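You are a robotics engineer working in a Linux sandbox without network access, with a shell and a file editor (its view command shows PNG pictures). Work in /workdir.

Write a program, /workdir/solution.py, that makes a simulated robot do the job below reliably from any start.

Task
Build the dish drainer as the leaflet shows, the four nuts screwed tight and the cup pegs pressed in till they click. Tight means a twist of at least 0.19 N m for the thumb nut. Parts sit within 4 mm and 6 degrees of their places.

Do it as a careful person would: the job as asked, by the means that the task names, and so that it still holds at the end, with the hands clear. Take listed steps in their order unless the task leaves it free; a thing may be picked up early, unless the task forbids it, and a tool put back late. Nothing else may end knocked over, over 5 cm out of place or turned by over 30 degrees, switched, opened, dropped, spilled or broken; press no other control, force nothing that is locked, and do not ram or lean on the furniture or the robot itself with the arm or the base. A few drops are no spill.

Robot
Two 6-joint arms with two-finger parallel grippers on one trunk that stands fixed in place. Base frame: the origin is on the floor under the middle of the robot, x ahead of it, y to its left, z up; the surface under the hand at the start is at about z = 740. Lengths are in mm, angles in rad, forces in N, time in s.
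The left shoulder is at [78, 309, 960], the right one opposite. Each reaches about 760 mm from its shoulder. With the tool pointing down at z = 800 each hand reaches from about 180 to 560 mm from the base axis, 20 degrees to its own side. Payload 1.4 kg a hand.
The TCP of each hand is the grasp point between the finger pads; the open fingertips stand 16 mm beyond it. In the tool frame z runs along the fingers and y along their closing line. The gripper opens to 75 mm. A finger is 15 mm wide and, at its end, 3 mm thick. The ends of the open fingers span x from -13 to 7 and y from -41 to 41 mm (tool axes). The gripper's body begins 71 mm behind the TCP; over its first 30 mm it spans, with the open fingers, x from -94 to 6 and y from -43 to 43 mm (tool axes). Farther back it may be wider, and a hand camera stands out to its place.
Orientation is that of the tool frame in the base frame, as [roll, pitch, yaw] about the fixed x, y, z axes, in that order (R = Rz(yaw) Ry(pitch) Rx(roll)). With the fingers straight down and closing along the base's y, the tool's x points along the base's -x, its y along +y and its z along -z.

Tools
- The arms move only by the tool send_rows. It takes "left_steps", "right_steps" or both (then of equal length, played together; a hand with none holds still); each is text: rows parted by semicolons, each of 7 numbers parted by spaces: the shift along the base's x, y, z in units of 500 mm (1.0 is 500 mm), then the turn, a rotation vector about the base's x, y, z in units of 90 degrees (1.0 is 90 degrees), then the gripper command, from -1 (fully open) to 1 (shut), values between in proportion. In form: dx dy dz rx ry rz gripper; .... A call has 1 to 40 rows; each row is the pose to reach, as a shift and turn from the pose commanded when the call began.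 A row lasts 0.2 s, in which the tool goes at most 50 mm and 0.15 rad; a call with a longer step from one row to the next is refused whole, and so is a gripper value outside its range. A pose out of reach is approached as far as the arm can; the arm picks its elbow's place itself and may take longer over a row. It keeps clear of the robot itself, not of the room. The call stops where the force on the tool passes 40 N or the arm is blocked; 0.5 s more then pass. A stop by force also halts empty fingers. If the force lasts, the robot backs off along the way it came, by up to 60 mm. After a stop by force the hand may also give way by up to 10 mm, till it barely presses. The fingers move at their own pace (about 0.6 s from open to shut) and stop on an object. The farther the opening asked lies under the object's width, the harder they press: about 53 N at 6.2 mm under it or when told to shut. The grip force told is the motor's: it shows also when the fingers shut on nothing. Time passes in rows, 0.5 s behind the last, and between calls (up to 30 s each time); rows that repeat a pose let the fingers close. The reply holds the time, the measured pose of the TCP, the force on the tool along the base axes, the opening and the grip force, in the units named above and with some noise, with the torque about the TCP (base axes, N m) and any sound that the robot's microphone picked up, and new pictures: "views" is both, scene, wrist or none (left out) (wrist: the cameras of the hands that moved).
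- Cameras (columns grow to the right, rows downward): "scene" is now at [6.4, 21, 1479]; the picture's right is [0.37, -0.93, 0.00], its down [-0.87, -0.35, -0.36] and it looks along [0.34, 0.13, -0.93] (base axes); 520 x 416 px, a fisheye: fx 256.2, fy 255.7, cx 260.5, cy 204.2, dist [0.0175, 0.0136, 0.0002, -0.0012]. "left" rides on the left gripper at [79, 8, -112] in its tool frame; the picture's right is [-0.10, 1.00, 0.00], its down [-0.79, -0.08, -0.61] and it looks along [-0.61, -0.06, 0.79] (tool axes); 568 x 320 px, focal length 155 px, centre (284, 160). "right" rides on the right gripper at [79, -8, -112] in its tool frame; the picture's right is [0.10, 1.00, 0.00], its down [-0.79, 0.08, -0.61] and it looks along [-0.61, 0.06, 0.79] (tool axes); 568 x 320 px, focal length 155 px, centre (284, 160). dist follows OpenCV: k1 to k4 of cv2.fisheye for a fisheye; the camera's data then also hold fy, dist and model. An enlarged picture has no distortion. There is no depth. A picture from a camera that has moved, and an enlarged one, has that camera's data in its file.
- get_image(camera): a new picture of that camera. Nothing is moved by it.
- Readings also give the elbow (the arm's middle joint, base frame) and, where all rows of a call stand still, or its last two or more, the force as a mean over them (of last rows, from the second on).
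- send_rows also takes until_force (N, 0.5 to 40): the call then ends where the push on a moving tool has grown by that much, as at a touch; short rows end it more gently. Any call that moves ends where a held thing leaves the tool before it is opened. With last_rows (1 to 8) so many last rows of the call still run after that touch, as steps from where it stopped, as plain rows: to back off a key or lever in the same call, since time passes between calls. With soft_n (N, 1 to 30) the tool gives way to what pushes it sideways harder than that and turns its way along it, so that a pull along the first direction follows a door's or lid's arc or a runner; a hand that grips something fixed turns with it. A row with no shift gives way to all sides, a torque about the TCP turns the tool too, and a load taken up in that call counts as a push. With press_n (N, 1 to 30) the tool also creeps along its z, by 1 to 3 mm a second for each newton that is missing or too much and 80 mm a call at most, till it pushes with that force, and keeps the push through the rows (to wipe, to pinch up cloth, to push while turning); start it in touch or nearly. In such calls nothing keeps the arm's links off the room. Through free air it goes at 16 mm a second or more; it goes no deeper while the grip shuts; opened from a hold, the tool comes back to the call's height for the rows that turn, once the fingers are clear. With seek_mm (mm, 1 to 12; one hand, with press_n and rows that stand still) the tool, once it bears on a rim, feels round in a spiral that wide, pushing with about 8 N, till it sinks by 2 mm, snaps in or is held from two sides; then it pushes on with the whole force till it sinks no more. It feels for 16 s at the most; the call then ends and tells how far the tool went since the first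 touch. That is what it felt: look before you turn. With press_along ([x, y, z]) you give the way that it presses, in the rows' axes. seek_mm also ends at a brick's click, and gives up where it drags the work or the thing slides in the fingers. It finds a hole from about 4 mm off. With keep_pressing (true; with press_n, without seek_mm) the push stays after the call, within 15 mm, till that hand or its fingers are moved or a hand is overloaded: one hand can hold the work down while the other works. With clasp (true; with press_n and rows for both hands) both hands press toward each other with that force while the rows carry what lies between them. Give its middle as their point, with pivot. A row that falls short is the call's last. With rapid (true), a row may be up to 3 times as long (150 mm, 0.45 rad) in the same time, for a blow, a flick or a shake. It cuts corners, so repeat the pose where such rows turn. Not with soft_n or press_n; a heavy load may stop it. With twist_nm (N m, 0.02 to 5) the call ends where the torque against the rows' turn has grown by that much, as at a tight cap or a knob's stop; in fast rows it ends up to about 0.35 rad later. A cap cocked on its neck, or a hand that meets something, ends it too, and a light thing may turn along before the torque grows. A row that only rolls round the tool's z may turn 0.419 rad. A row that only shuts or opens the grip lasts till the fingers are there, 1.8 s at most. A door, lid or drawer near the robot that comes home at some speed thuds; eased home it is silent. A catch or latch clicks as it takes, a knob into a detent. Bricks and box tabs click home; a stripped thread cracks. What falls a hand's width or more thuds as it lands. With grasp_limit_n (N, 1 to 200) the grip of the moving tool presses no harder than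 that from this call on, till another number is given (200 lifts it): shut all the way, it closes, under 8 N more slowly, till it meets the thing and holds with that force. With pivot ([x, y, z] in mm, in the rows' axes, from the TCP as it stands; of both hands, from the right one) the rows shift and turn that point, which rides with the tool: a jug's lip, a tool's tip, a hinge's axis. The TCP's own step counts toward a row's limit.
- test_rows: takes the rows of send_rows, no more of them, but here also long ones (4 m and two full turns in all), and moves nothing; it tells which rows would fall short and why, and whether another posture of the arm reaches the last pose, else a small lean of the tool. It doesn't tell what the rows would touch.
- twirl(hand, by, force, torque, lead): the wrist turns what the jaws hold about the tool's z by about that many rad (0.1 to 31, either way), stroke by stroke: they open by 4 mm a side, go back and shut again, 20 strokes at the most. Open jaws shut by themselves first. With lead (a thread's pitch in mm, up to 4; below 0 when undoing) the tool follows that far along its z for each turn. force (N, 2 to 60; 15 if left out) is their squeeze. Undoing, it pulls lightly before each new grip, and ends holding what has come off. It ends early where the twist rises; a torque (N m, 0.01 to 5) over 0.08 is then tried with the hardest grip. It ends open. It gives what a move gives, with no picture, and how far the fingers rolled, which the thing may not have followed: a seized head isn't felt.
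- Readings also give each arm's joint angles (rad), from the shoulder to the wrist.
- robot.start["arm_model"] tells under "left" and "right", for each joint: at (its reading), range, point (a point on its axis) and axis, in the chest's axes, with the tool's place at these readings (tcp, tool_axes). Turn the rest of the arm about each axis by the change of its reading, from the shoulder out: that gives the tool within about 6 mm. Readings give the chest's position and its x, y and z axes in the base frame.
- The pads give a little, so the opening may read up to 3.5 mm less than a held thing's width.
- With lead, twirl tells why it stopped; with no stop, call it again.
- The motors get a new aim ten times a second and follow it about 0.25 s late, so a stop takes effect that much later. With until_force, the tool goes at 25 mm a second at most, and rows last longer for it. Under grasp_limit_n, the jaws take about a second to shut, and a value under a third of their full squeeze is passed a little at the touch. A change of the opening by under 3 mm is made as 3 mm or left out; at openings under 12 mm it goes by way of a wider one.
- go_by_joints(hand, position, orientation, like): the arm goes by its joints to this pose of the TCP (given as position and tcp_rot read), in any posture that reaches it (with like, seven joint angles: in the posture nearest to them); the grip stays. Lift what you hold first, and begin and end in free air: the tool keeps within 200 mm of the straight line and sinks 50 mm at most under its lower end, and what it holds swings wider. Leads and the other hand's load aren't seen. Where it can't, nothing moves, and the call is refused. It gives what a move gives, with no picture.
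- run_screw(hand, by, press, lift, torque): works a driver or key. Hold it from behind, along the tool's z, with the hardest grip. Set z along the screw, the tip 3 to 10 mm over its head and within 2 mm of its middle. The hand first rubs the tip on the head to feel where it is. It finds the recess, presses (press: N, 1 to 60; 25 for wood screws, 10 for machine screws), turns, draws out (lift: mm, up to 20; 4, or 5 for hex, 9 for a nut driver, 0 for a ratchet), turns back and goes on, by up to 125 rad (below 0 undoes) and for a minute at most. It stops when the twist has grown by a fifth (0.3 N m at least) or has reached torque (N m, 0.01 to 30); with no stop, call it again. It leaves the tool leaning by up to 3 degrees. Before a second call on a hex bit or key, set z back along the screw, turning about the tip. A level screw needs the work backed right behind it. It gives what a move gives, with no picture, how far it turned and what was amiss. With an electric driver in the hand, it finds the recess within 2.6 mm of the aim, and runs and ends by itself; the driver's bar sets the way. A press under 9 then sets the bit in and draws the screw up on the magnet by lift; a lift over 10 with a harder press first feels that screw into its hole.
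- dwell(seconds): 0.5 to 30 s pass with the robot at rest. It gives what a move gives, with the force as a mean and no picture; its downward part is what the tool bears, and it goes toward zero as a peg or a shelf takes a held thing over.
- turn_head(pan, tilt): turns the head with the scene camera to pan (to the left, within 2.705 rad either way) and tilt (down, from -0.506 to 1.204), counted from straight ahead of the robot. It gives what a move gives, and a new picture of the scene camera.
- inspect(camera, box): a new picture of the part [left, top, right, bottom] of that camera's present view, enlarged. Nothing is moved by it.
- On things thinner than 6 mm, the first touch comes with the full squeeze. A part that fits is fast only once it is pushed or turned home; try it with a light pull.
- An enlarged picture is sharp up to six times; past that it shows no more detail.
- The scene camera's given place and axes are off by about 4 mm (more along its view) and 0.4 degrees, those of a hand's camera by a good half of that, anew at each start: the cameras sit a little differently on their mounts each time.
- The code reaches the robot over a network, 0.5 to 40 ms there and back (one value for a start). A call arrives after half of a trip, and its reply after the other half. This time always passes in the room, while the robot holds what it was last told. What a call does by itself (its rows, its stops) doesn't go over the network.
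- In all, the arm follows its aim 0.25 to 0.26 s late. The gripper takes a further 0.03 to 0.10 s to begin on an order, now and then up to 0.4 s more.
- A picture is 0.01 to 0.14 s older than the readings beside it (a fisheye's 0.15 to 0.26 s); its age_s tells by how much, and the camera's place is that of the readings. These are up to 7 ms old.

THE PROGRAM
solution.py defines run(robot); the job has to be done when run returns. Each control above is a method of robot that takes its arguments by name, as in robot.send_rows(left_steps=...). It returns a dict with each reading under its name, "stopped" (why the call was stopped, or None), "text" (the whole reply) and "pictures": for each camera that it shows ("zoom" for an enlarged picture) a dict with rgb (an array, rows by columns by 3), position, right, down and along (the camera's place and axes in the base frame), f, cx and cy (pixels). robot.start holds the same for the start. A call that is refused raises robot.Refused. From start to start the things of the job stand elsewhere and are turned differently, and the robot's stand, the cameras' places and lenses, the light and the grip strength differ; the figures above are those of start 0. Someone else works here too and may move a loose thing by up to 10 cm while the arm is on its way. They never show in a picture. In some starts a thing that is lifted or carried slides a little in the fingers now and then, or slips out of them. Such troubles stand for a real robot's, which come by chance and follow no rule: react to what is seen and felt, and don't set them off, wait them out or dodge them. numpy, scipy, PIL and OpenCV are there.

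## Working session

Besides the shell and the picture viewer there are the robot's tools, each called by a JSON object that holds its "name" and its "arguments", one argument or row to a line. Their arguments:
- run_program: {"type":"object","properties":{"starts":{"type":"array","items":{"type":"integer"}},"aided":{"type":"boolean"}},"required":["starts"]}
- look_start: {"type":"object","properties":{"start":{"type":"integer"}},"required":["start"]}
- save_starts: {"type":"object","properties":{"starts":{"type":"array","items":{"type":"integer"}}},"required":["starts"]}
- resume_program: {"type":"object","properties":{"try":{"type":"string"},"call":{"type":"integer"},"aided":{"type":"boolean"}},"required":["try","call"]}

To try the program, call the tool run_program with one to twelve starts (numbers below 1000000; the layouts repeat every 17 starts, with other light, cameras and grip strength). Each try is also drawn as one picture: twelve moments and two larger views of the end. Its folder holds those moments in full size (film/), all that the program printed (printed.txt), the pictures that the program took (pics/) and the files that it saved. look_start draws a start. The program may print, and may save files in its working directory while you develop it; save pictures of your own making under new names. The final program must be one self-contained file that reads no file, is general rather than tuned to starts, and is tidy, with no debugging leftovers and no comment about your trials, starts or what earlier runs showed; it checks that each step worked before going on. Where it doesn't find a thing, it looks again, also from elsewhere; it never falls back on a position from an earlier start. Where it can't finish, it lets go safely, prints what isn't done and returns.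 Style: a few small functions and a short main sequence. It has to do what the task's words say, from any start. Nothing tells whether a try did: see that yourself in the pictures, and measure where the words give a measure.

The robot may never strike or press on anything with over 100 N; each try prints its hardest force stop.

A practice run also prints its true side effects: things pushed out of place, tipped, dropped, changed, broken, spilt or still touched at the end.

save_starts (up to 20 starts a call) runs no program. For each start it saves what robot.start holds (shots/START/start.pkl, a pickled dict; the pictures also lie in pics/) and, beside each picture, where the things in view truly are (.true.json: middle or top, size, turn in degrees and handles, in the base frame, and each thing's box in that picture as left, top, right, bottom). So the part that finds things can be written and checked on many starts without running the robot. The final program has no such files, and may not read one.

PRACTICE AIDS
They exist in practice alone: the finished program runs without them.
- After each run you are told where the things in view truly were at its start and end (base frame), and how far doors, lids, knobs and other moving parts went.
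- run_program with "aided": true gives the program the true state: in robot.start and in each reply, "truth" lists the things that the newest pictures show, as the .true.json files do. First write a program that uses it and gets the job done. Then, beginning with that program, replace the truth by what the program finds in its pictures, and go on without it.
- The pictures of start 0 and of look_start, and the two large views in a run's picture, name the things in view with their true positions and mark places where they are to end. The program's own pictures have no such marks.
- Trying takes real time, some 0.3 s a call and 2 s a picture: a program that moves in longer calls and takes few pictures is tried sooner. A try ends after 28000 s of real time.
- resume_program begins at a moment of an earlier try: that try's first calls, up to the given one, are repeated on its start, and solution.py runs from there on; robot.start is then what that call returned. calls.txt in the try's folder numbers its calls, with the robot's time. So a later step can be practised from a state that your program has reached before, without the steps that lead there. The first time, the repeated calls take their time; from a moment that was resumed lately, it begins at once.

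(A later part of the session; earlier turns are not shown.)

```bash
cd /workdir && cat src/e_survey.py src/g_world.py
```

```text
# ---------------------------------------------------------------- finding things on the table

CELL, MAP_CORNER, MAP_SIZE = 2.0, np.array([1000.0, 750.0]), (450, 750)
MAP = np.dstack([*(MAP_CORNER[:, None, None] - CELL * np.indices(MAP_SIZE)), np.full(MAP_SIZE, TABLE_Z)])


def blur(image, mm):
    return cv2.GaussianBlur(image.astype(np.float32), (0, 0), mm / CELL)


def top_view(views):
    """Views from one eye, merged into one that looks straight down and evenly lit. Its pixels are the map's cells."""
    rgb, best = np.zeros(MAP.shape, np.float32), np.zeros(MAP_SIZE)
    for view in views:
        pixels, depth = view.project(MAP)
        inside = np.minimum(pixels, view.size - 1 - pixels).min(-1) * (depth > 0)
        better = inside > best
        rgb[better], best[better] = view.sample(pixels)[better], inside[better]
    tints = tint(rgb)
    tints -= np.median(tints[(best > 0) & (abs(MAP[..., :2] - (520, 0)) < (190, 450)).all(-1)], axis=0)
    plain = (norm(tints[..., 1:]) < 0.2) & (tints[..., 0] > -0.6) & (best > 0)
    tints -= blur(tints * plain[..., None], 60) / (blur(plain, 60)[..., None] + 0.02)
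    tints[best == 0] = 0
    rgb = np.exp((tints + PAINT_TINT[PAINT["table"]]) @ np.linalg.inv(TINT).T) - 12
    eye = views[0].camera.place
    cy, cx = (MAP_CORNER - eye[:2]) / CELL + 0.5
    camera = Body("camera", frame(eye, [[0, -1, 0], [-1, 0, 0], [0, 0, -1]]))
    return View({"rgb": rgb.clip(0, 255).astype(np.uint8), "f": (eye[2] - TABLE_Z) / CELL, "cx": cx, "cy": cy}, camera)


def paint_masks(top):
    bright, warm, green = np.moveaxis(tint(top.rgb) - PAINT_TINT[PAINT["table"]], -1, 0)
    grey = (abs(warm + 0.15) < 0.3) & (abs(green) < 0.25)
    ridge, dent = [cv2.morphologyEx(bright, kind, np.ones((9, 9), np.uint8)) for kind in (cv2.MORPH_TOPHAT, cv2.MORPH_BLACKHAT)]
    masks = {"teal": (warm < -0.8) & (green > 0.4), "wood": warm > 0.3,
             "tray": (warm < -0.3) & (green < 0.3) & (bright < -0.2), "black": grey & (bright < -0.7),
             "white": grey & (ridge > 0.1) & (bright > -0.1), "shade": grey & (bright < -0.1),
             "pit": (bright < -0.7) & (dent > 0.15), "table": (abs(warm) < 0.2) & (abs(green) < 0.2) & (bright > -0.7)}
    return {PAINT[name]: mask for name, mask in masks.items()}


def cells_of(points):
    cells = np.clip((MAP_CORNER - points[..., :2]) / CELL + 0.5, 0, np.array(MAP_SIZE) - 1).astype(int)
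    return cells[..., 0], cells[..., 1]


def fill(image, pixels, value):
    cv2.fillConvexPoly(image, cv2.convexHull((pixels.clip(-3000, 3000) * 16).astype(np.int32)), value, shift=4)


def distance_to(mask):
    return cv2.distanceTransform((~mask).astype(np.uint8), cv2.DIST_L2, 5).clip(0, 1e4) * CELL


def covered(top, bodies):
    """The pixels behind some bodies."""
    mask = np.zeros(MAP_SIZE, np.uint8)
    for body in bodies:
        for solid in body.solids:
            pixels, depth = top.project(apply(body.pose, solid.corners))
            if depth.min() > 1:
                fill(mask, pixels, 1)
    return mask > 0


def extent(bodies):
    return np.vstack([apply(body.pose, solid.corners) for body in bodies for solid in body.solids])


def probes(family, paints):
    """Groups of points of one paint that the bodies show from above; last, points of the table around them."""
    points = extent(family)
    x, y = np.linspace(points.min(0) - 14, points.max(0) + 14, 90).T[:2]
    eye = np.array([x.mean(), y.mean(), 20000])
    rays = unit(corners(x, y, [TABLE_Z]) - eye)
    depth, paint = cast(family, eye, rays)
    hits = eye + rays * np.minimum(depth, eye[2] - TABLE_Z)[:, None]
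    clear = ndimage.distance_transform_edt((depth > 9e4).reshape(90, 90), (x[1] - x[0], y[1] - y[0])).ravel()
    wanted = (clear == 0) | (abs(clear - 12) < 4)
    groups = [(p, hits[wanted & (paint == p) & ((hits[:, 2] > TABLE_Z + 60) == high)]) for p in paints for high in (True, False)]
    return [(p, np.random.default_rng(0).permutation(points)[:32]) for p, points in groups if len(points)]


def paint_score(top, masks, groups, turn, shifts):
    """How well the probes lie on pixels of their paints, once turned and then shifted in each of some ways."""
    eye, shares = top.camera.place, []
    for paint, points in groups:
        points = points @ turn.T - eye
        cells = cells_of(eye[:2] + (shifts[:, None, :2] + points[:, :2]) * (TABLE_Z - eye[2]) / points[:, 2:])
        shares.append(masks[paint][cells].mean(1))
    return np.mean(shares[:-1], 0) * (0.4 + 0.6 * shares[-1])


def likely_moves(top, masks, groups, count):
    """The moves over the table that lay the probes best on their paints."""
    paint, points = groups[0]
    anchor, middle = points[norm(points - points.mean(0)).argmin()], groups[-1][1].mean(0)
    places = top.at_height(np.random.default_rng(0).permutation(np.argwhere(masks[paint] == 1))[:2500, ::-1], anchor[2])
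    turns = [rz(yaw) for yaw in np.radians(np.arange(0, 360, 5))]
    score = np.array([paint_score(top, masks, groups, R, places - R @ anchor) for R in turns])
    middles, moves = np.array([places + R @ (middle - anchor) for R in turns]), []
    score[(np.minimum(*[norm(middles - shoulder(hand)) for hand in SIDE]) > 850) | (abs(middles[..., 1]) > 660)] = 0
    while len(moves) < count and score.max(initial=0) > 0.3:
        i, j = np.unravel_index(score.argmax(), score.shape)
        moves.append(frame(places[j] - turns[i] @ anchor, turns[i]))
        score[norm(middles - middles[i, j]) < 20] = 0
    return moves


def sliding(body, mm, rad):
    """The slack of a body that lies on the table."""
    level = abs(body.pose[2, :3])
    return loose(body, mm * (1 - level), rad * level * (body.kind not in ROUND))


def find(top, body, family, known, anywhere):
    """Looks for a body, with all that rides on it, where the known bodies leave room: anywhere, or only where
    it was. Returns how well it fits."""
    hidden = distance_to(covered(top, known)) < 3
    masks = {paint: np.where(hidden, 0.6, mask) for paint, mask in paint_masks(top).items()}
    trials, scene = [(0.0, body.local)], known + family
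    start = body.local = on_table(0, 0) @ UPRIGHT if anywhere else body.local
    groups = probes(family, masks)
    yaws = {"base": (0, 180), "divider": (0, 36, 72, 108, 144)}.get(body.kind, (0,))
    for move, yaw in itertools.product(likely_moves(top, masks, groups, 6), yaws) if anywhere else [(np.eye(4), 0)]:
        body.local = move @ start @ frame(rotation=rz(np.radians(yaw)))
        turn = 0 if body.kind in ROUND else (0.06, 7)
        best_nudge(top, family, body, lattice((12, 9), (12, 9), 0, 0, 0, turn), scene, spacing=3)
        share, _ = fit([top], family, [sliding(body, 8, 0.3)], scene, (3, 2, 2), 2)
        done = body.local @ inv(start)
        score = paint_score(top, masks, groups, done[:3, :3], done[None, :3, 3])[0]
        trials.append((score * np.mean(list(share.values())), body.local))
    quality, body.local = max(trials, key=lambda trial: trial[0])
    return quality


def unexplained(top, known):
    """The pixels that show neither bare table nor a known body."""
    masks, bright = paint_masks(top), tint(top.rgb)[..., 0]
    busy = (abs(bright - blur(bright, 4)) > 0.1) | masks[PAINT["wood"]] | masks[PAINT["teal"]]
    return busy & (distance_to(covered(top, known)) > 14)


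def clutter_heights(top, busy):
    """How high something unknown may stand on each cell. The largest such thing ahead is the leaflet, which leans back."""
    solid = distance_to(distance_to(busy) > 45) > 45
    solid, wall = distance_to(distance_to(~solid) > 14) < 16, MAP[..., 0] > 900
    blobs = ndimage.label(solid & ~wall)[0]
    leaflet = blobs == 1 + np.bincount(blobs[abs(MAP[..., 1]) < 300], minlength=2)[1:].argmax()
    heights, standing = np.full(MAP_SIZE, TABLE_Z, np.float32), solid | wall
    for height in range(10, 290, 10):
        heights[standing] = TABLE_Z + height + 10
        standing &= (solid | wall)[cells_of(top.at_height(top.project(MAP + height * UP)[0], TABLE_Z))]
        standing &= ~leaflet | (CELL * np.cumsum(leaflet[::-1], 0)[::-1] > 0.42 * height)
    return heights


# ---------------------------------------------------------------- what the robot knows of the table

CERTAIN = {"nut": 0.62, "rail": 0.52}


class World:
    def __init__(self, robot):
        self.robot, self.hands = robot, [Hand(robot, name) for name in SIDE]
        kinds = ["base", "hoop holder", "peg holder", "rail", "rail", "divider", "pot"] + ["nut"] * 4
        self.kit = [Body(kind, on_table(0, 0)) for kind in kinds]
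        self.base, hoops, pegs = self.kit[:3]
        self.kit += [Body("tall hoop" if i > 2 else "low hoop", frame((42 * (i - 2.5), 0, 5)), hoops) for i in range(6)]
        self.kit += [Body("peg", frame((55 * i, 0, 5)), pegs) for i in (-1, 0, 1)]
        self.trunk, self.lost, self.untight = Body("trunk", np.eye(4)), set(self.kit[:len(kinds)]), []
        self.clutter, self.table = np.full(MAP_SIZE, TABLE_Z, np.float32), np.zeros(MAP_SIZE, bool)
        self.homes, self.whim = {}, 0

    def standing(self, without=()):
        gone = [*without, *self.lost, *[hand.tool for hand in self.hands]]
        return [body for body in self.kit if not any(body.rides_on(other) for other in gone)] + [self.trunk]

    def missing(self):
        return [body for body in self.kit if body in self.lost]

    def scene(self):
        return self.standing() + [body for hand in self.hands for body in hand.bodies + [hand.held] if body]

    def family(self, body):
        return [other for other in self.kit if other.rides_on(body)]


def travel(world, hand, goal, opening=None):
    """Takes a hand to a pose, with the other one out of the way."""
    for other in world.hands:
        if other is not hand:
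            park(world, other)
    move(world, hand, goal, opening)


def move(world, hand, goal, opening=None):
    stops = plan_route(Room(world), hand, goal, max(hand.opening, opening or 0))
    if norm(hand.true_pose(stops[0])[:3, 3] - hand.pose[:3, 3]) > 5:
        hand.go(hand.true_pose(stops[0]), 25)
    if opening is not None:
        hand.grip = 1 - 2 * opening / FULL_OPENING
    hand.swing(stops[1:])
    hand.go(goal, 20)


def park(world, hand):
    s = SIDE[hand.name]
    aside = tool_pose(shoulder(hand.name) + (50, s * 240, 60), 1.35 * s, 0.2)
    if norm(hand.pose[:3, 3] - aside[:3, 3]) > 30:
        move(world, hand, aside)


def search(world, top, bodies, anywhere=True):
    """Looks for some things in a view from above. Those that it does not show are lost."""
    for body in bodies:
        world.lost.add(body)
        before = body.local
        quality = find(top, body, world.family(body), world.scene(), anywhere)
        if not anywhere and norm(gap(before, body.local) * MM) < 14:
            body.local = before
        debug("find" if anywhere else "check", body.kind, round(quality, 2), body.place)  # DEV
        if quality > CERTAIN.get(body.kind, 0.35):
            world.lost.remove(body)


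def map_table(world, top):
    """Notes where the holders stood at first, where the table is sure to be, and what else stands around."""
    world.homes = {**{body: body.place for body in world.standing() if "holder" in body.kind}, **world.homes}
    points, busy = extent(world.standing()[:-1]), unexplained(top, world.scene())
    box = hull_mask(corners(*zip(points.min(0), points.max(0))))
    world.table |= hull_mask(points) | (box & (distance_to(busy) > 10) & paint_masks(top)[PAINT["table"]])
    world.clutter = clutter_heights(top, busy & (MAP[..., 0] > MAP[world.table][:, 0].min()))


def survey(world):
    """Finds all that stands on the table with the head's camera."""
    for hand in world.hands:
        park(world, hand)
    world.robot.turn_head(pan=0.0, tilt=1.0)
    boxes = [[left, top, left + 110, top + 110] for top in (100, 200) for left in (55, 155, 255, 355)]
    pictures = [world.robot.inspect(camera="scene", box=box)["pictures"]["zoom"] for box in boxes]
    top = top_view([View(picture, Body("camera", camera_pose(picture))) for picture in pictures])
    in_view = distance_to(covered(top, [world.trunk])) > 12
    search(world, top, [b for b in world.standing()[:-1] if b.parent is None and in_view[cells_of(b.place)]], False)
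    search(world, top, world.missing())
    snap([top], world.standing()[:-1], world, "survey")  # DEV
    if world.base in world.lost:
        raise Trouble("the base is not to be seen")
    map_table(world, top)


def search_by_hand(world):
    """Looks for the lost things with the hands' cameras, first where the robot hides the table from its head."""
    for x, y in itertools.product((210, 400, 600), (-100, 100, -330, 330)):
        hand = world.hands[y < 0]
        if world.lost and not hand.held:
            for pose in viewpoints(world, hand, np.array([x, y, TABLE_Z]), 1, (150, 200)):
                travel(world, hand, pose)
                top = top_view([hand.view()])
                search(world, top, world.missing())
                snap([top], world.standing()[:-1], world, "hand")  # DEV


def calibrate_camera(world, hand):
    """Finds how the camera sits on the gripper, by the fingertips."""
    hand.set_opening(60)
    view, slack = hand.view(), [loose(hand.camera, 2, 2, 2, 0.003, 0.003, 0.003)]
    fit([view], hand.fingers, slack, world.scene(), (4, 3, 2), 2)
    tips = [apply(finger.pose, (0, 0, z)) for finger in hand.fingers for z in (16, -20)]
    share, _ = fit([enlarge(world.robot, hand.name, view, tips)], hand.fingers, slack, world.scene(), (5, 3, 2))
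    debug("camera", gap(slack[0][1], hand.camera.local) * K, list(share.values()))  # DEV


def viewpoints(world, hand, target, count, heights):
    """Poses, as unlike each other as may be, from which the hand's camera has a good view of a point."""
    rng, room = np.random.default_rng(0), Room(world)
    draws = rng.uniform((-280, -250, heights[0], -np.pi, -0.25), (60, 250, heights[1], np.pi, 0.45), (1500, 5))
    poses = np.array([tool_pose(target + draw[:3], *draw[3:]) for draw in draws])
    seen = (np.linalg.inv(poses @ hand.camera.local) @ np.r_[target, 1])[:, :3]
    postures = hand.joints_to(poses)
    off_axis = np.arccos(unit(seen) @ unit(np.array([0, -0.3, 1])))
    cost = strain(postures) + off_axis + norm(seen) / 500
    good = np.argsort(cost)[:250]
    good = good[np.isfinite(cost[good]) & (off_axis[good] < 0.5) & (room.clearance(poses[good], hand_skin(60), True) > 30)]
    chosen = list(good[:1])
    while 0 < len(chosen) < count:
        unlike = norm((postures[good, None] - postures[chosen]) * (2, 1, 1, 1.5, 1.5, 1)).min(1)
        chosen.append(good[(unlike - cost[good]).argmax()])
    return sorted(poses[chosen], key=lambda T: hand.joints_to(T)[5])


def calibrate_arm(world, hand):
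    """Finds the errors of an arm's joints from views of the base."""
    base, hand.sightings = world.base, []
    for pose in viewpoints(world, hand, base.place, 7, (160, 220)):
        travel(world, hand, pose)
        view, slack, scene = hand.view(), [loose(hand.wrist, 2 * UNKNOWN_ARM)], world.scene()
        before = hand.pose  # DEV
        best_nudge(view, [base], hand.wrist, lattice(0, 0, 0, (0.12, 17), (0.12, 17), (0.09, 5)), scene, blur=2, spacing=6)
        fit([view], [base], slack, scene, (6, 4, 3))
        halves = [apply(base.pose, corners(x, (-110, 110), (0, 40))) for x in ((-150, 0), (0, 150))]
        views = [v for v in (enlarge(world.robot, hand.name, view, half) for half in halves) if v]
        share, information = fit(views or [view], [base], slack, scene, (4, 3, 2))
        debug(hand.name, "share %.2f" % share[base], hand.pose[:3, 3] - before[:3, 3], rotvec(hand.pose @ inv(before)) * 1e3)  # DEV
        if share[base] > 0.6:
            hand.learn(information * 0.1)
    debug("zero", hand.zero * 1e3, hand.shift)  # DEV
    if len(hand.sightings) < 4:
        raise Trouble(f"the {hand.name} hand does not see the base where it should be")
```

```bash
cd /workdir && cat src/f_plan.py
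```

```text
# ---------------------------------------------------------------- planning

Grip = collections.namedtuple("Grip", "height opening width headings turns offsets give lift entry rim seated")
EVERY_WAY, BOTH_WAYS = np.arange(0, 360, 15), (0, 180)
LEAN = [(0, a, 0) for a in (10, -10, 18, -18, 26, -26)]
TWIST = [(0, 0, a) for a in (15, -15, 30, -30)]
# Where the pads take each part and how far it lines itself up between them; the heights that clear its seats;
# how much too high it rests on the rim of its place, and under which height it must be inside.
GRIPS = {"rail": Grip(11, 36, 24, (0,), BOTH_WAYS, (0, 25, -25, 50, -50), [], 15, 37, None, 6),
         "nut": Grip(9.5, 38, 25, (0,), EVERY_WAY, (0,), [], 15, 11, 5.3, 2.6),
         "tall hoop": Grip(116, 26, 12, (90,), BOTH_WAYS, (0,), LEAN, 36, 27, 20, 10),
         "low hoop": Grip(82, 26, 12, (90,), BOTH_WAYS, (0,), LEAN, 36, 27, 20, 10),
         "peg": Grip(85, 34, 16, (0,), EVERY_WAY, (0,), [], 22, 21, 14.5, 9.5),
         "pot": Grip(68, 75, 56, (0,), EVERY_WAY, (0,), [], 15, 16, 9.2, 4.6),
         "divider": Grip(85, 40, 22, (0, 90), BOTH_WAYS, (0,), TWIST, 15, 84, 76, 10),
         "rim": Grip(17.5, 20, 4, (0,), BOTH_WAYS, (0, 15, -15, 30, -30), [], 25, 25, None, None)}
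TILTS = np.radians([-20, -10, 0, 10, 20, 28, 35, 42, 48, 53, 58, 63])
Transfer = collections.namedtuple("Transfer", "cost hand part take hold")
NO_WAY = Transfer(np.inf, None, None, None, None)


@functools.lru_cache(None)
def skin(kind):
    """Points all over a shape's surface."""
    points = []
    for solid in SHAPES[kind]:
        low, high = solid.corners.min(0), solid.corners.max(0)
        grid = corners(*[np.linspace(a + 0.1, b - 0.1, int((b - a) / 9) + 2) for a, b in zip(low, high)])
        depth = (grid @ solid.planes[:, :3].T + solid.planes[:, 3]).max(1)
        points += [grid[(depth < 0) & (depth > -5)]] + [np.linspace(a, b, int(norm(b - a) / 8) + 2) for a, b in solid.ends]
    points = np.vstack(points)
    return points[np.unique(np.round(points / 4), axis=0, return_index=True)[1]]


def hand_skin(opening):
    return np.vstack([skin("finger+") + (0, opening / 2, 0), skin("finger-") - (0, opening / 2, 0), skin("palm")])


def grasp(point, heading, tilt):
    """The tool's pose that has a point between the pads."""
    return tool_pose(point, heading, tilt) @ frame(-PAD)


def map_pixels(points):
    return (MAP_CORNER - points[:, :2])[:, ::-1] / CELL


def hull_mask(points):
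    mask = np.zeros(MAP_SIZE, np.uint8)
    fill(mask, map_pixels(points), 1)
    return mask > 0


class Room:
    """The heights of all that stands around, widened by a tight and by a roomy margin.
    After a setback its costs are shuffled a little, so that the next try is not the same."""

    def __init__(self, world, without=()):
        heights = world.clutter.copy()
        solids = [apply(body.pose, solid.corners) for body in world.standing(without) for solid in body.solids if solid.bulk]
        for points in sorted(solids, key=lambda points: points[:, 2].max()):
            fill(heights, map_pixels(points), float(points[:, 2].max()))
        self.heights, self.whim = np.maximum(heights, world.clutter), world.whim
        self.tight, self.roomy = [cv2.dilate(self.heights, cv2.getStructuringElement(cv2.MORPH_ELLIPSE, (k, k))) for k in (3, 13)]

    def clearance(self, poses, points, roomy=False):
        """How far some points, which ride on the poses, stay above things and off the robot's plate."""
        p = points @ np.swapaxes(poses[..., :3, :3], -1, -2) + poses[..., None, :3, 3]
        x, z = p[..., 0], p[..., 2]
        plate = np.hypot(np.maximum(x - PLATE_X, 0), z - z.clip(*PLATE_Z)) - PLATE_MARGIN
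        return np.minimum(z - (self.roomy if roomy else self.tight)[cells_of(p)], plate).min(-1)

    def cost(self, hand, poses, opening, lift):
        """How awkward it is for a hand to come down by the lift to each pose; infinite if it cannot."""
        cost = np.maximum(strain(hand.joints_to(poses)), strain(hand.joints_to(raised(poses, lift))))
        fine, points = np.isfinite(cost), hand_skin(opening)
        tight, roomy = self.clearance(poses[fine], points), self.clearance(poses[fine], points[points[:, 2] < -15], True)
        cost[fine] += np.where(tight < -0.5, np.inf, np.clip(1 - roomy / 10, 0, 1.5))
        return cost + min(self.whim, 1) * np.random.default_rng(self.whim).random(cost.shape)


def exits(room, hand, T, points):
    """Postures with room around them that lie in a straight, rising line from a pose; and the length of each line."""
    inward = unit((shoulder(hand.name) - T[:3, 3]) * (1, 1, 0))
    ways = [UP, UP + 0.4 * inward, UP + inward, UP + (0.7, 0, 0)]
    for height, way in [(0, UP), *itertools.product((20, 45, 75, 110, 150, 200), ways)]:
        poses = np.array([shifted(T, u * way) for u in np.linspace(0, height, height // 8 + 1)])
        postures, clear = hand.joints_to(poses), room.clearance(poses, points)
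        if (not height or np.isfinite(strain(postures[1:], 0.02)).all()) and clear.min() >= min(clear[0], 2) \
                and room.clearance(poses[-1], points, True) > 12:
            yield postures[-1], height * (1 + norm(way - UP)) / 2


def tilt_cost(tilt):
    return (np.maximum(abs(tilt), -1.5 * tilt) / 0.6) ** 2


def turns_of(kind):
    return np.array([frame(rotation=rz(a)) for a in np.radians(GRIPS[kind].turns)])


def plan_transfer(room, hands, part, goal, room_there=None):
    """The easiest way for one hand to take a part and set it at a goal: the tool's pose there and on the part."""
    grip, best = GRIPS[part.kind], NO_WAY._replace(part=part)
    ways = list(itertools.product(np.radians(grip.headings), TILTS, grip.offsets))
    holds = np.array([grasp((x, 0, grip.height), heading, tilt) for heading, tilt, x in ways])
    variants = turns_of(part.kind) @ holds[:, None]
    gives = np.radians([(0, 0, 0)] + grip.give)
    takes = part.pose @ np.array([turned(np.eye(4), v, grip.height * UP) for v in gives]) @ variants[:, :, None]
    way_cost = np.array([tilt_cost(tilt) + (x / 45) ** 2 for _, tilt, x in ways])
    entry = grip.entry if goal[2, 3] > TABLE_Z + 1 else 15
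    for hand in hands:
        take = (room.cost(hand, takes, grip.opening, grip.lift) + (norm(gives) / 0.3) ** 2).reshape(len(ways), -1)
        cost = way_cost + take.min(1) + (room_there or room).cost(hand, goal @ variants, grip.width + 6, entry).min(1)
        for i in cost.argsort()[:4]:
            pose = takes[i].reshape(-1, 4, 4)[take[i].argmin()]
            if cost[i] < best.cost and any(exits(room, hand, raised(pose, grip.lift), hand_skin(grip.opening))):
                best = Transfer(cost[i], hand, part, pose, holds[i])
    return best


def stretch(*places):
    """How far one arm has to stretch to get to all these places."""
    return np.min([sum(np.maximum(norm((p - shoulder(hand))[..., :2]) - 430, 0) for p in places) for hand in SIDE], 0) / 80


def plan_rest(world, part, goal=None, avoid=None):
    """A free place on the table to set a part down: out of a mask's way, or on the way to a goal."""
    room, here = Room(world, [part]), part.pose
    taken = (room.heights > TABLE_Z) | ~world.table | (avoid if avoid is not None else False)
    space = distance_to(taken)[::10, ::10].ravel()
    spots = MAP[::10, ::10].reshape(-1, 3)
    rank = stretch(spots, part.place) + stretch(spots, spots if goal is None else goal[:3, 3])
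    rank += np.maximum(60 - space, 0) / 20 + norm(spots - part.place) / 400
    rank[(space < min(GRIPS[part.kind].width, 30) + 5) | (norm(spots - part.place) < 30)] = np.inf
    best = (np.inf, None, None)
    for _ in range(14):
        i = rank.argmin()
        if np.isinf(rank[i]):
            break
        for yaw in {yaw_of(here), yaw_of(here if goal is None or part.kind in ROUND else goal)}:
            spot = on_table(*spots[i, :2], yaw)
            if room.clearance(spot, skin(part.kind), True) < -1:
                continue
            first = plan_transfer(room, world.hands, part, spot)
            cost = first.cost + rank[i] / 2
            if goal is not None and cost < best[0]:
                cost += plan_transfer(room, world.hands, Body(part.kind, spot), goal).cost
            best = min(best, (cost, first, spot), key=lambda option: option[0])
        rank[norm(spots - spots[i]) < 45] = np.inf
    return best


def plan_shift(world, jobs, stay):
    """Where to slide the base so that jobs (hands, point on the base, weight) come within easy reach.
    Returns the shift and the small things that lie in its way."""
    base, small = world.base, [b for b in world.standing() if b.parent is None and b.kind in ("nut", "pot", "divider")]
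    shifts = corners(np.arange(-220, 31, 10), np.arange(-200, 201, 10), [0])
    cost = np.where(norm(shifts) > 0, 2 + norm(shifts) / 150, 0)
    for hands, point, weight in jobs:
        reach = np.min([norm((apply(base.pose, point) + shifts - shoulder(hand))[:, :2]) for hand in hands], 0)
        cost += weight * (np.maximum(reach - 450, 0) / 50) ** 2
    edge = skin("base")[skin("base")[:, 2] == RIM_TOP] * (1.03, 1.04, 1)
    edge = apply(base.pose, edge[::2])
    path = shifts[:, None] * np.linspace(0, 1, 12)[:, None]
    fixed = Room(world, [base] + small).heights > TABLE_Z
    rails = np.any([hull_mask(extent([b])) for b in world.standing([base]) if b.kind == "rail"] + [fixed & False], 0)
    outside = (distance_to(world.table) > 35) | (MAP[..., 0] < 215)
    for mask, where in ((fixed, path), (distance_to(rails) < 14, path[:, [0, -1]]), (outside, path[:, [0, -1]])):
        touching = mask[cells_of(edge + where[:, :, None])].sum(-1)
        cost[(touching > touching[:, :1]).any(1)] = np.inf
    in_way = {}
    for thing in small:
        beside = np.maximum(abs(apply(inv(base.pose), thing.place - path)[..., :2]) - (150, 110), 0)
        in_way[thing] = (norm(beside).min(1) < norm(skin(thing.kind)[:, :2]).max() + 12) & (norm(shifts) > 0)
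        cost[in_way[thing]] += np.inf if thing in stay else 1.5
    i = cost.argmin()
    return shifts[i], [thing for thing in small if in_way[thing][i]]


def plan_drag(world, thing, shift):
    """The easiest way to slide a thing: the base by its rim, a holder by what it holds, a part by itself."""
    handles, lead = [body for body in world.family(thing) if body.kind in GRIPS], np.zeros(3)
    if thing is world.base:
        way = shift @ thing.pose[:3, :3]
        lead = way / (abs(way[:2]) / (148, 108)).max()
        handles = [Body("rim", frame((np.clip(lead[0], -125, 125), np.copysign(108, way[1]), 0)), thing),
                   Body("rim", frame((np.copysign(148, way[0]), np.clip(lead[1], -85, 85), 0), rz(np.pi / 2)), thing)]
    plans = [plan_transfer(Room(world, [h]), world.hands, h, shifted(h.pose, shift), Room(world, [thing])) for h in handles]
    return min(plans, default=NO_WAY, key=lambda plan: plan.cost + norm(plan.part.place - apply(thing.pose, lead)) / 40)


def plan_room(world, part, cost_then):
    """Which neighbour of a part to slide a little, and how, so that a cost falls most. Holders stay near their homes."""
    best = (np.inf, None, None, None)
    for thing in [b for b in world.standing()[:-1] if b.parent is None and b is not part]:
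        here, foot = thing.local, apply(thing.pose, skin(thing.kind))
        if norm(foot - part.place).min() > 150 and thing is not world.base:
            continue
        blocked = (Room(world, [thing]).heights > TABLE_Z) | (distance_to(world.table) > 10)
        for shift in lathe(0, 0, [(32, 0)], 8):
            touching = blocked[cells_of(foot + np.linspace(0, 1.15, 4)[:, None, None] * shift)].sum(1)
            if touching.max() == touching[0] and norm(thing.place + shift - world.homes.get(thing, thing.place + shift)) < 38:
                thing.local = shifted(here, shift)
                cost, thing.local = cost_then(), here
                plan = plan_drag(world, thing, shift) if cost < best[0] else NO_WAY
                best = min(best, (cost + plan.cost, plan, thing, shift), key=lambda option: option[0])
    return best


def plan_strokes(room, hands, nut):
    """The hand, its tilt and the range of headings for turning a nut clockwise."""
    headings, best = np.radians(np.arange(360, -360, -6)), (np.inf, None, 0, 0, 0)
    for hand, tilt in itertools.product(hands, TILTS[TILTS > -0.1]):
        poses = np.array([grasp(nut + GRIPS["nut"].height * UP, heading, tilt) for heading in headings[:60]])
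        cost = np.tile(room.cost(hand, poses, 34, 25), 2)
        for steps in range(6, 27, 2):
            worst = np.lib.stride_tricks.sliding_window_view(cost, steps + 1).max(1)
            i = worst.argmin()
            if worst[i] + tilt_cost(tilt) + 30 / steps < best[0]:
                best = (worst[i] + tilt_cost(tilt) + 30 / steps, hand, tilt, headings[i], headings[i + steps])
    return best


def plan_route(room, hand, goal, opening):
    """Joint postures that lead the hand, and what it holds, from above where it is to above a goal."""
    points = hand_skin(opening)
    if hand.held:
        points = np.vstack([points, apply(inv(hand.pose) @ hand.held.pose, skin(hand.held.kind))])
    starts, ends = [list(exits(room, hand, T, points)) for T in (hand.pose, goal)]
    draws = np.random.default_rng(0).uniform((220, -150, 830, -2.6, -0.1), (520, 480, 1100, 2.6, 0.6), (300, 5))
    poses = np.array([tool_pose(draw[:3] * (1, SIDE[hand.name], 1), *draw[3:]) for draw in draws])
    poses = poses[np.isfinite(strain(hand.joints_to(poses)))]
    stops = np.array([q for q, _ in ends + starts] + list(hand.joints_to(poses[room.clearance(poses, points, True) > 20])))
    length = norm((stops[:, None] - stops) * (400, 350, 300, 200, 200, 130)) + 40
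    to_go = (length[:, :len(ends)] + [extra for _, extra in ends]).min(1, initial=np.inf)
    to_go[:len(ends)] = [extra for _, extra in ends]
    queue, reached = sorted((extra + to_go[i], extra, [i]) for i, (_, extra) in enumerate(starts, len(ends))), set()
    for _ in range(6000):
        if not queue or not ends:
            break
        _, so_far, path = heapq.heappop(queue)
        if path[-1] in reached:
            continue
        if len(path) > 1:
            leg = np.linspace(*stops[path[-2:]], int(length[path[-2], path[-1]] / 16))[1:-1]
            if any(room.clearance(hand.true_pose(q), points, True) < 12 for q in [*leg[2::4], *leg]):
                continue
        if path[-1] < len(ends):
            return stops[path]
        reached.add(path[-1])
        for i, step in enumerate(length[path[-1]]):
            if i not in reached:
                heapq.heappush(queue, (so_far + step + to_go[i], so_far + step, path + [i]))
    raise Trouble(f"the {hand.name} hand finds no free way to {goal[:3, 3].round()}")
```

```bash
cd /workdir && cat src/h_skills.py src/i_main.py
```

```text
# ---------------------------------------------------------------- handling the parts

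SNUG = (0.3, 0.3, 0.3, 1e-3, 1e-3, 1e-3)


def look(world, hand, traced, slack, spots, steps=()):
    """Fits some bodies to a new picture of the hand's camera and to enlargements of some spots (body, points)."""
    view, scene = hand.view(), world.scene()
    slack = [loose(hand.wrist, 1.5 * PLAY)] + slack
    for body, nudges in steps:
        best_nudge(view, [b for b in traced if b.rides_on(body)], body, nudges, scene, spacing=3)
    fit([view], traced, slack, scene, (4, 3, 2), 3)
    views = [view] + [v for v in (enlarge(world.robot, hand.name, view, apply(b.pose, p)) for b, p in spots) if v]
    share, _ = fit(views, traced, slack, scene, (5, 3, 2))
    hand.keep_play()
    debug("  look", {b.kind: round(float(s), 2) for b, s in share.items()}, *[f"{b.kind}:{gap(T, b.local) * K}" for b, T, _ in slack])  # DEV
    snap(views, traced, world, traced[0].kind)  # DEV
    return share


def around(body):
    return body, skin(body.kind)


def root_of(body):
    return body if body.parent is None else root_of(body.parent)


def landmarks(world, body):
    """The thing on the table that a body rides on, and the large parts built onto that."""
    root = root_of(body)
    return [b for b in world.family(root) if b is root or b.kind in ("rail", "pot")]


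def lose(world, part):
    part.put(part.pose)
    world.lost.add(part)
    world.untight = [nut for nut in world.untight if nut is not part]


def look_at(world, hand, part, search_mm, search_rad=0.06):
    """Finds exactly where a standing part is."""
    root, *others = landmarks(world, part)
    own = [part] if part.solids and part is not root else []
    others = [b for b in others if b is not part]
    slack = [sliding(root, 4, 0.05)] + [loose(b, 0.7, 0.7, 0.5, 0.01, 0.01, 0.01) for b in own] + [loose(b, SNUG) for b in others]
    count = search_mm // 2 * 2 + 1
    steps = lattice((search_mm, count), (search_mm, count), 0, 0, 0, 0 if root.kind in ROUND else (search_rad, int(search_rad * 40) * 2 + 1))
    share = look(world, hand, own + [root] + others, slack, [around((own + [root])[0])], [(root, steps)])
    if max(share[b] for b in [root] + others) < 0.4:
        world.lost |= {root} - {world.base}
        raise Trouble(f"the {root.kind} is not where it was")
    if own and share[part] < 0.4:
        lose(world, part)
        raise Trouble(f"the {part.kind} is not where it was")


def come_down(hand, pose):
    """Brings the open fingers down to a pose, or as near as they get without bearing on anything."""
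    idle = hand.force[2]
    hand.settle(pose)
    if hand.force[2] - idle > 5:
        debug("  touch", hand.force, hand.pose[2, 3] - pose[2, 3])  # DEV
        hand.relax(1)
    if norm((hand.pose - pose)[:3, 3]) > 6:
        raise Trouble(f"something is in the way of the {hand.name} hand")


def approach(world, hand, part, pose):
    """Finds a part, and brings the open fingers round it: to a pose that moves with it."""
    grip, on_part = GRIPS[part.kind], inv(part.pose) @ pose
    travel(world, hand, raised(pose, grip.lift + 10), grip.opening)
    for height, search_mm in ((18, 16), (0, 4)):
        look_at(world, hand, part, search_mm)
        come_down(hand, raised(part.pose @ on_part, height))
    debug("  there", part.kind, hand.force, gap(part.pose @ on_part, hand.pose) * K)  # DEV


def close(hand, newtons):
    hand.set_opening(0, grasp_limit_n=newtons)
    hand.send([hand.aim] * (4 if newtons < 10 else 2))


def take(world, plan):
    """Grips a part and lifts it clear of its seat."""
    hand, part, grip = plan.hand, plan.part, GRIPS[plan.part.kind]
    approach(world, hand, part, plan.take)
    close(hand, 8)
    hand.pinch.local, hand.snapped, hand.origin = frame(PAD), False, (part.local, part.parent)
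    hand.held, part.parent, part.local = part, hand.pinch, inv(plan.hold @ frame(PAD))
    hand.set_opening(0, grasp_limit_n=200 if part.pose[2, 2] > 0.995 else 14)
    hand.go(raised(hand.pose, grip.lift), 10)
    hand.set_opening(0, grasp_limit_n=200)
    debug("  lifted", part.kind, hand.opening, hand.force)  # DEV
    if hand.opening > grip.width + 3:
        raise Trouble(f"the {part.kind} sits askew in the {hand.name} hand")


def foot_of(part):
    return skin(part.kind)[skin(part.kind)[:, 2] < 25]


def sight(world, hand, parent, wide):
    """Finds how the held part sits in the fingers, and where the thing is that it goes into."""
    part = hand.held
    neighbours = landmarks(world, parent) if parent else []
    edge_on = "hoop" in part.kind
    slack = [(hand.pinch, frame(PAD), [1.5, 0.3, 1.5, 0.008, 0.001 if edge_on else 0.04, 0.008])]
    slack += [sliding(parent, 1.5, 0.01)] if parent else []
    slack += [loose(b, SNUG) for b in neighbours[1:]]
    steps = [(hand.pinch, lattice((6, 9), 0, (4, 5), 0, 0 if edge_on else (0.12, 9), 0))] + [(b, lattice((14, 15), (14, 15), 0, 0, 0, (0.03, 5))) for b in neighbours[:1]]
    spots = [around(part)] if part.kind in ("rail", "nut") else [(part, np.vstack([foot_of(part), foot_of(part) - 20 * UP]))]
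    share = look(world, hand, [part] + neighbours, slack, spots, steps * wide)
    if share[part] < 0.3 or (parent and share[parent] < 0.25):
        raise Trouble(f"the {part.kind} or its place is not to be seen")


def shaken(T, about, row, size):
    """A pose on a rosette round T, of that size in mm."""
    way = size * np.sin(1.257 * row) * np.array([np.cos(0.27 * row), np.sin(0.27 * row), 0])
    return shifted(turned(T, UP * 0.005 * size * np.sin(1.7 * row), about), way)


def line_up(world, hand, goal, parent):
    """Aims the held part at a pose on a parent, going by what the camera sees of both.
    A fading shake frees the joints each time, so that the mean of what they leave can be taken out."""
    part, left = hand.held, []
    for i in range(6):
        sight(world, hand, parent, i == 0)
        target = parent.pose @ goal if parent else goal
        miss = norm(apply(target, foot_of(part)) - apply(part.pose, foot_of(part))).max()
        debug("  miss", gap(target, part.pose) * K)  # DEV
        left += [gap(hand.aim, hand.read)] * (i > 0)
        aim = hand.reading_at(target @ inv(part.pose) @ hand.pose)
        hand.slide(nudged(aim, -np.mean(left, 0)) if left else aim, 8, hold=0)
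        if not parent or (i > 1 and miss < 3):
            return
        hand.send([shaken(hand.aim, part.place, row + 6 * i, 3 - 0.3 * row) for row in range(11)])


def lower(hand, floor, shake):
    """Lowers the part till it rests, shaking it where it enters or sticks."""
    part, level, rows = hand.held, hand.aim, itertools.count()
    top, idle, depth, stuck = part.place[2], hand.force[2], 0, 0
    while stuck < (6 if shake else 2):
        before = part.place[2]
        entering = shake and depth < 9
        end = top - before + (4 if entering or stuck else np.clip(before - floor, 4, 6))
        path = np.linspace(end - 4.5 if stuck else depth, end, 13 if entering or (shake and stuck) else 3)[1:]
        sizes = shake * (len(path) > 2) * np.minimum(np.arange(len(path))[::-1] / 2, 1)
        hand.send([shaken(raised(level, -z), part.place, next(rows), size) for z, size in zip(path, sizes)])
        depth, stuck = end, stuck + 1 if before - part.place[2] < 1.2 or hand.force[2] - idle > 6 else 0
        debug("  lower %.1f" % (part.place[2] - floor), stuck, "%.1f" % hand.force[2], end=";")  # DEV
        if stuck and part.place[2] - floor < (7 if part.kind == "peg" else 3.5):
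            break
    debug()  # DEV


def correct_depth(hand, error):
    """A picture tells the way to the held part better than its distance. A touch has shown its height to be out by so much."""
    part = hand.held
    ray = part.place - hand.camera.place
    pose = shifted(part.pose, -error * ray / ray[2])
    hand.pinch.local = frame(PAD)
    part.put(pose, hand.pinch)


def release(world, hand, pose, parent):
    part = hand.held
    hand.send([raised(hand.aim, max(hand.read[2, 3] - hand.aim[2, 3] - 2, 0))])
    hand.held, part.parent, part.local = None, parent, pose
    world.untight += [part] * (part.kind == "nut" and parent is not None)
    hand.set_opening(hand.opening + 8)
    hand.go(raised(hand.pose, 22), 10)


def insert(world, hand, goal, parent):
    """Lowers the held part into its place. Where it comes to rest on the rim instead, that tells how to aim better.
    A nut is first set on the tip of its stud on purpose, since seat and tip lie too close together to tell apart."""
    part, grip = hand.held, GRIPS[hand.held.kind]
    floor = (parent.pose @ goal)[2, 3]
    for aside, farther in [(6, 0)] * (part.kind == "nut") + [(0, mm) for mm in (0, 0, 0, 2.5, -2.5, 5, -5)]:
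        ahead = unit((part.place - hand.camera.place) * (1, 1, 0)) @ parent.pose[:3, :3]
        line_up(world, hand, shifted(goal, grip.entry * UP + farther * ahead + aside * np.cross(UP, ahead)), parent)
        correct_depth(hand, 0)
        lower(hand, *((floor + grip.rim, 0) if aside else (floor, 3)))
        sight(world, hand, parent, True)
        debug("  seated", aside, farther, gap(parent.pose @ goal, part.pose) * K)  # DEV
        *across, height = part.place - (parent.pose @ goal)[:3, 3]
        if not aside and height < grip.seated and norm(across) < 6 and np.ptp(apply(part.pose, foot_of(part) * (1, 1, 0))[:, 2]) < 7.5:
            return
        if grip.rim and abs(height - grip.rim) < 8:
            correct_depth(hand, height - grip.rim)
        hand.go(raised(hand.pose, floor + grip.entry + 4 - part.place[2]), 6)
    if hand.origin[1] is None:
        hand.errand = hand.origin
    raise Trouble(f"the {part.kind} does not go into its place")


def give(world, hand, goal, parent):
    """Sets the held part into its place on a parent, or onto the table."""
    part, grip = hand.held, GRIPS[hand.held.kind]
    entry = grip.entry if parent else 12
    variants = goal @ turns_of(part.kind)
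    poses = (parent.pose if parent else np.eye(4)) @ variants @ inv(part.pose) @ hand.pose
    cost = Room(world).cost(hand, poses, grip.width + 6, entry)
    goal = variants[cost.argmin()]
    travel(world, hand, raised(poses[cost.argmin()], entry + 3))
    if parent:
        insert(world, hand, goal, parent)
    else:
        line_up(world, hand, raised(goal, entry), None)
        lower(hand, goal[2, 3], 0)
    if part.kind == "peg" and parent:
        press(hand)
    release(world, hand, goal, parent)
    look_at(world, hand, part, 4)
    if parent:
        part.local = goal


def carry(world, plan, goal, parent):
    plan.hand.errand = goal, parent
    take(world, plan)
    give(world, plan.hand, goal, parent)


def back_off(world, hand):
    """After a setback: notes what has slipped, lets go of what is not being carried, and lifts the hand."""
    part = hand.held
    if part and hand.opening < THINNEST:
        hand.held, place = None, part.place
        part.local, part.parent = hand.origin
        if norm((part.place - place)[:2]) > 15:
            lose(world, part)
    hand.relax()
    if not hand.held and hand.grip > 0.9:
        hand.set_opening(hand.opening + 8)
    for height in (40, 25, 10):
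        if hand.pose[2, 3] < TABLE_Z + 150 and np.isfinite(strain(hand.joints_to(raised(hand.pose, height)), 0.02)):
            return hand.go(raised(hand.pose, height), 8)


def press(hand):
    """Pushes the held peg down, harder and harder, till it clicks."""
    for newtons in range(8, 33, 3):
        if not hand.snapped:
            hand.push(-newtons * UP)
            debug("  press", newtons, "%.1f" % (hand.held.place[2] - TABLE_Z - FLOOR), hand.force, hand.snapped)  # DEV
    hand.push(-2 * UP)
    if not hand.snapped:
        raise Trouble("a peg does not click")


def screw(world, nut):
    """Turns a nut down its stud, stroke by stroke. Once it is snug, a slow stroke has to meet the full twist."""
    base, seat = world.base, frame((*nut.local[:2, 3], FLOOR + RAIL_HEIGHT))
    turn, snug, stops = 0.0, False, 0
    cost, hand, tilt, first, last = plan_strokes(Room(world, [nut]), world.hands, (base.pose @ seat)[:3, 3])
    debug("strokes", cost, np.degrees([tilt, first, last]))  # DEV
    if np.isinf(cost):
        raise Trouble("there is no room to turn a nut")

    def at(heading):
        return grasp(nut.place + GRIPS["nut"].height * UP, heading, tilt)

    def sweep(a, b, pace, **options):
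        return hand.glide(lambda u: hand.reading_at(at(a + (b - a) * u)), pace, **options)["stopped"]

    approach(world, hand, nut, at(first))
    while turn < 60:
        close(hand, 200 if snug else 25)
        if abs(hand.opening - GRIPS["nut"].width) > 2.5:
            raise Trouble("the fingers have missed a nut")
        stopped = sweep(first, first - 0.35, 6, twist_nm=0.27) if snug else sweep(first, last, 24, twist_nm=0.2)
        now = first - wrap(first - yaw_of(hand.pose @ frame(rotation=DOWN)) - 1) - 1
        debug("  stroke", np.degrees(first - now).round(), (hand.reply[hand.name + "_torque"][2] * 100).__round__(), "!" * bool(stopped), end=";")  # DEV
        hand.set_opening(35)
        turn += first - now
        left = max(nut.local[2, 3] - seat[2, 3] - (first - now) / (2 * np.pi), 0)
        nut.local = raised(seat, left)
        if snug:
            before = base.pose
            look_at(world, hand, nut, 8, 0.3)
            debug("  turns %.2f" % (turn / 6.283), "base", gap(before, base.pose) * K)  # DEV
            stops = stops + 1 if stopped or gap(before, base.pose)[5] < -0.06 else 0
            if stops >= (1 if left < 0.7 else 3):
                return hand.go(raised(hand.pose, 22), 10)
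        snug = bool(stopped) or (not snug and left == 0)
        sweep(now, first, 24)
    raise Trouble("a nut does not get tight")


def drag(world, plan, thing, shift):
    """Slides a thing over the table."""
    hand = plan.hand
    approach(world, hand, plan.part, plan.take)
    close(hand, 8)
    close(hand, 200)
    start = hand.pose
    hand.go(shifted(start, shift), 8)
    hand.settle(shifted(start, shift), within=3)
    debug("  pulled", thing.kind, hand.force, hand.opening, hand.pose[:3, 3] - start[:3, 3])  # DEV
    thing.local = shifted(thing.local, (hand.pose - start)[:3, 3] * (1, 1, 0))
    hand.relax()
    hand.set_opening(hand.opening + 14)
    hand.go(raised(hand.pose, 25), 10)
    look_at(world, hand, thing, 16)


def slide_base(world, jobs, stay=()):
    """Pulls the base to where the jobs are in easy reach, after clearing its way."""
    base = world.base
    shift, in_way = plan_shift(world, jobs, stay)
    debug("shift", shift, [b.kind for b in in_way])  # DEV
    path = distance_to(hull_mask(np.vstack([extent([base]), extent([base]) + shift]))) < 10
    for thing in in_way:
        cost, plan, spot = plan_rest(world, thing, avoid=path)
        if cost > 7:
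            return slide_base(world, jobs, [*stay, thing])
        debug("rest", thing.kind, thing.place, spot[:3, 3], cost, plan.hand.name)  # DEV
        carry(world, plan, spot, None)
    plan = plan_drag(world, base, shift) if shift.any() else NO_WAY
    if plan.hand:
        drag(world, plan, base, shift)


# ---------------------------------------------------------------- the leaflet's steps

STEPS = {"rail": [(0, y, FLOOR) for y in RAIL_Y],
         "nut": [(x, y, FLOOR + RAIL_HEIGHT + THREAD) for x in (-STUD_X, STUD_X) for y in RAIL_Y],
         "tall hoop": [(x, np.mean(RAIL_Y), FLOOR) for x in HOOP_X[:3]],
         "low hoop": [(x, np.mean(RAIL_Y), FLOOR) for x in HOOP_X[3:]],
         "peg": [(x, y, FLOOR) for x, y in SOCKETS],
         "pot": [(*RING, FLOOR)],
         "divider": [(*RING, FLOOR + 4)]}


def spare(world, kind):
    return [b for b in world.standing() if b.kind == kind and b.parent is not world.base]


def open_places(world, kind):
    built = [b.local[:3, 3] for b in world.kit if b.kind == kind and b.parent is world.base]
    return [place for place in STEPS[kind] if all(norm(place - other) > 12 for other in built)]


def jobs_left(world, now):
    jobs = []
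    for kind in STEPS:
        sides = {"left" if b.place[1] > 0 else "right" for b in spare(world, kind)}
        hands = list(SIDE) if kind == "nut" or not sides else sides
        jobs += [(hands, place, 1 if kind == now else 0.5) for place in open_places(world, kind)]
    return jobs


def choose_places(world, kind, parts):
    """The places to fill next: the farthest from the parts first, so that nothing is in the way later."""
    places, side = open_places(world, kind), shoulder("left" if parts[0].place[1] > 0 else "right")
    return places if kind == "nut" else [max(places, key=lambda place: norm(apply(world.base.pose, place) - side))]


def easiest(world, parts):
    """The easiest transfer of one of some like parts into the drainer, and its place there."""
    places = [frame(place) for place in choose_places(world, parts[0].kind, parts)]
    options = [(plan_transfer(room, world.hands, part, world.base.pose @ goal), goal)
               for part in parts for room in [Room(world, [part])] for goal in places]
    return min(options, key=lambda option: option[0].cost)


def add_part(world, kind):
    """Builds in the easiest part of a kind. If even that is awkward, hands it on by way of the table or makes room for it."""
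    base, parts = world.base, spare(world, kind)
    if not parts:
        raise Trouble(f"no {kind} is to be found")
    plan, goal = easiest(world, parts)
    debug("plan", kind, plan.cost, plan.hand and plan.hand.name, plan.part.place, goal[:3, 3])  # DEV
    if plan.cost > 3 and not plan.part.parent:
        cost, first, spot = plan_rest(world, plan.part, base.pose @ goal)
        if cost < plan.cost:
            debug("relay", cost, spot[:3, 3])  # DEV
            return carry(world, first, spot, None)
    if plan.cost > 3:
        cost, *how = plan_room(world, plan.part, lambda: easiest(world, [plan.part])[0].cost)
        if cost + 1.2 < plan.cost:
            debug("relay", cost, how[1].kind, how[2])  # DEV
            return drag(world, *how)
    if not plan.hand:
        raise Trouble(f"no hand can bring a {kind} to its place")
    carry(world, plan, goal, base)


def build(world):
    """Goes through the leaflet's steps from wherever the work stands."""
    for hand in world.hands:
        if hand.held:
            give(world, hand, *hand.errand)
    for kind in STEPS:
        if open_places(world, kind):
            checkpoint(world, kind)  # DEV
            slide_base(world, jobs_left(world, kind))
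        while open_places(world, kind) or (kind == "nut" and world.untight):
            checkpoint(world, f"{kind}{len(open_places(world, kind))}{'s' * len(world.untight)}")  # DEV
            if kind == "nut" and world.untight:
                screw(world, world.untight[0])
                world.untight.pop(0)
            else:
                add_part(world, kind)
            world.whim = 0


def get_ready(world):
    """Frees the hands from where they are, takes stock of the table and makes sure of the arms."""
    for hand in world.hands:
        back_off(world, hand)
    survey(world)
    for hand in world.hands:
        if len(hand.sightings) < 4:
            calibrate_camera(world, hand)
            calibrate_arm(world, hand)
    search_by_hand(world)


def attempt(*steps):
    """Runs some steps till one fails. Tells whether all worked."""
    try:
        for step in steps:
            step()
        return True
    except Trouble as trouble:
        print("Setback:", trouble)
        debug("SETBACK", trouble, [f.name for f in traceback.extract_tb(trouble.__traceback__)][1:], CALLS[0])  # DEV
        return False


def left_to_do(world):
    return [f"{kind} not built in" for kind in STEPS for _ in open_places(world, kind)] + ["nut not tight"] * len(world.untight)


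def run(robot, world=None):
    world, setbacks = world or World(robot), collections.Counter()
    while max(setbacks.values(), default=0) < 5 and not attempt(lambda: get_ready(world), lambda: build(world)):
        setbacks[len(left_to_do(world))] += 1
        world.whim = setbacks[len(left_to_do(world))] - 1
    for hand in world.hands:
        attempt(lambda: back_off(world, hand), lambda: park(world, hand))
    print("Not done: " + ", ".join(left_to_do(world)) if left_to_do(world) else "The drainer is built.")
```

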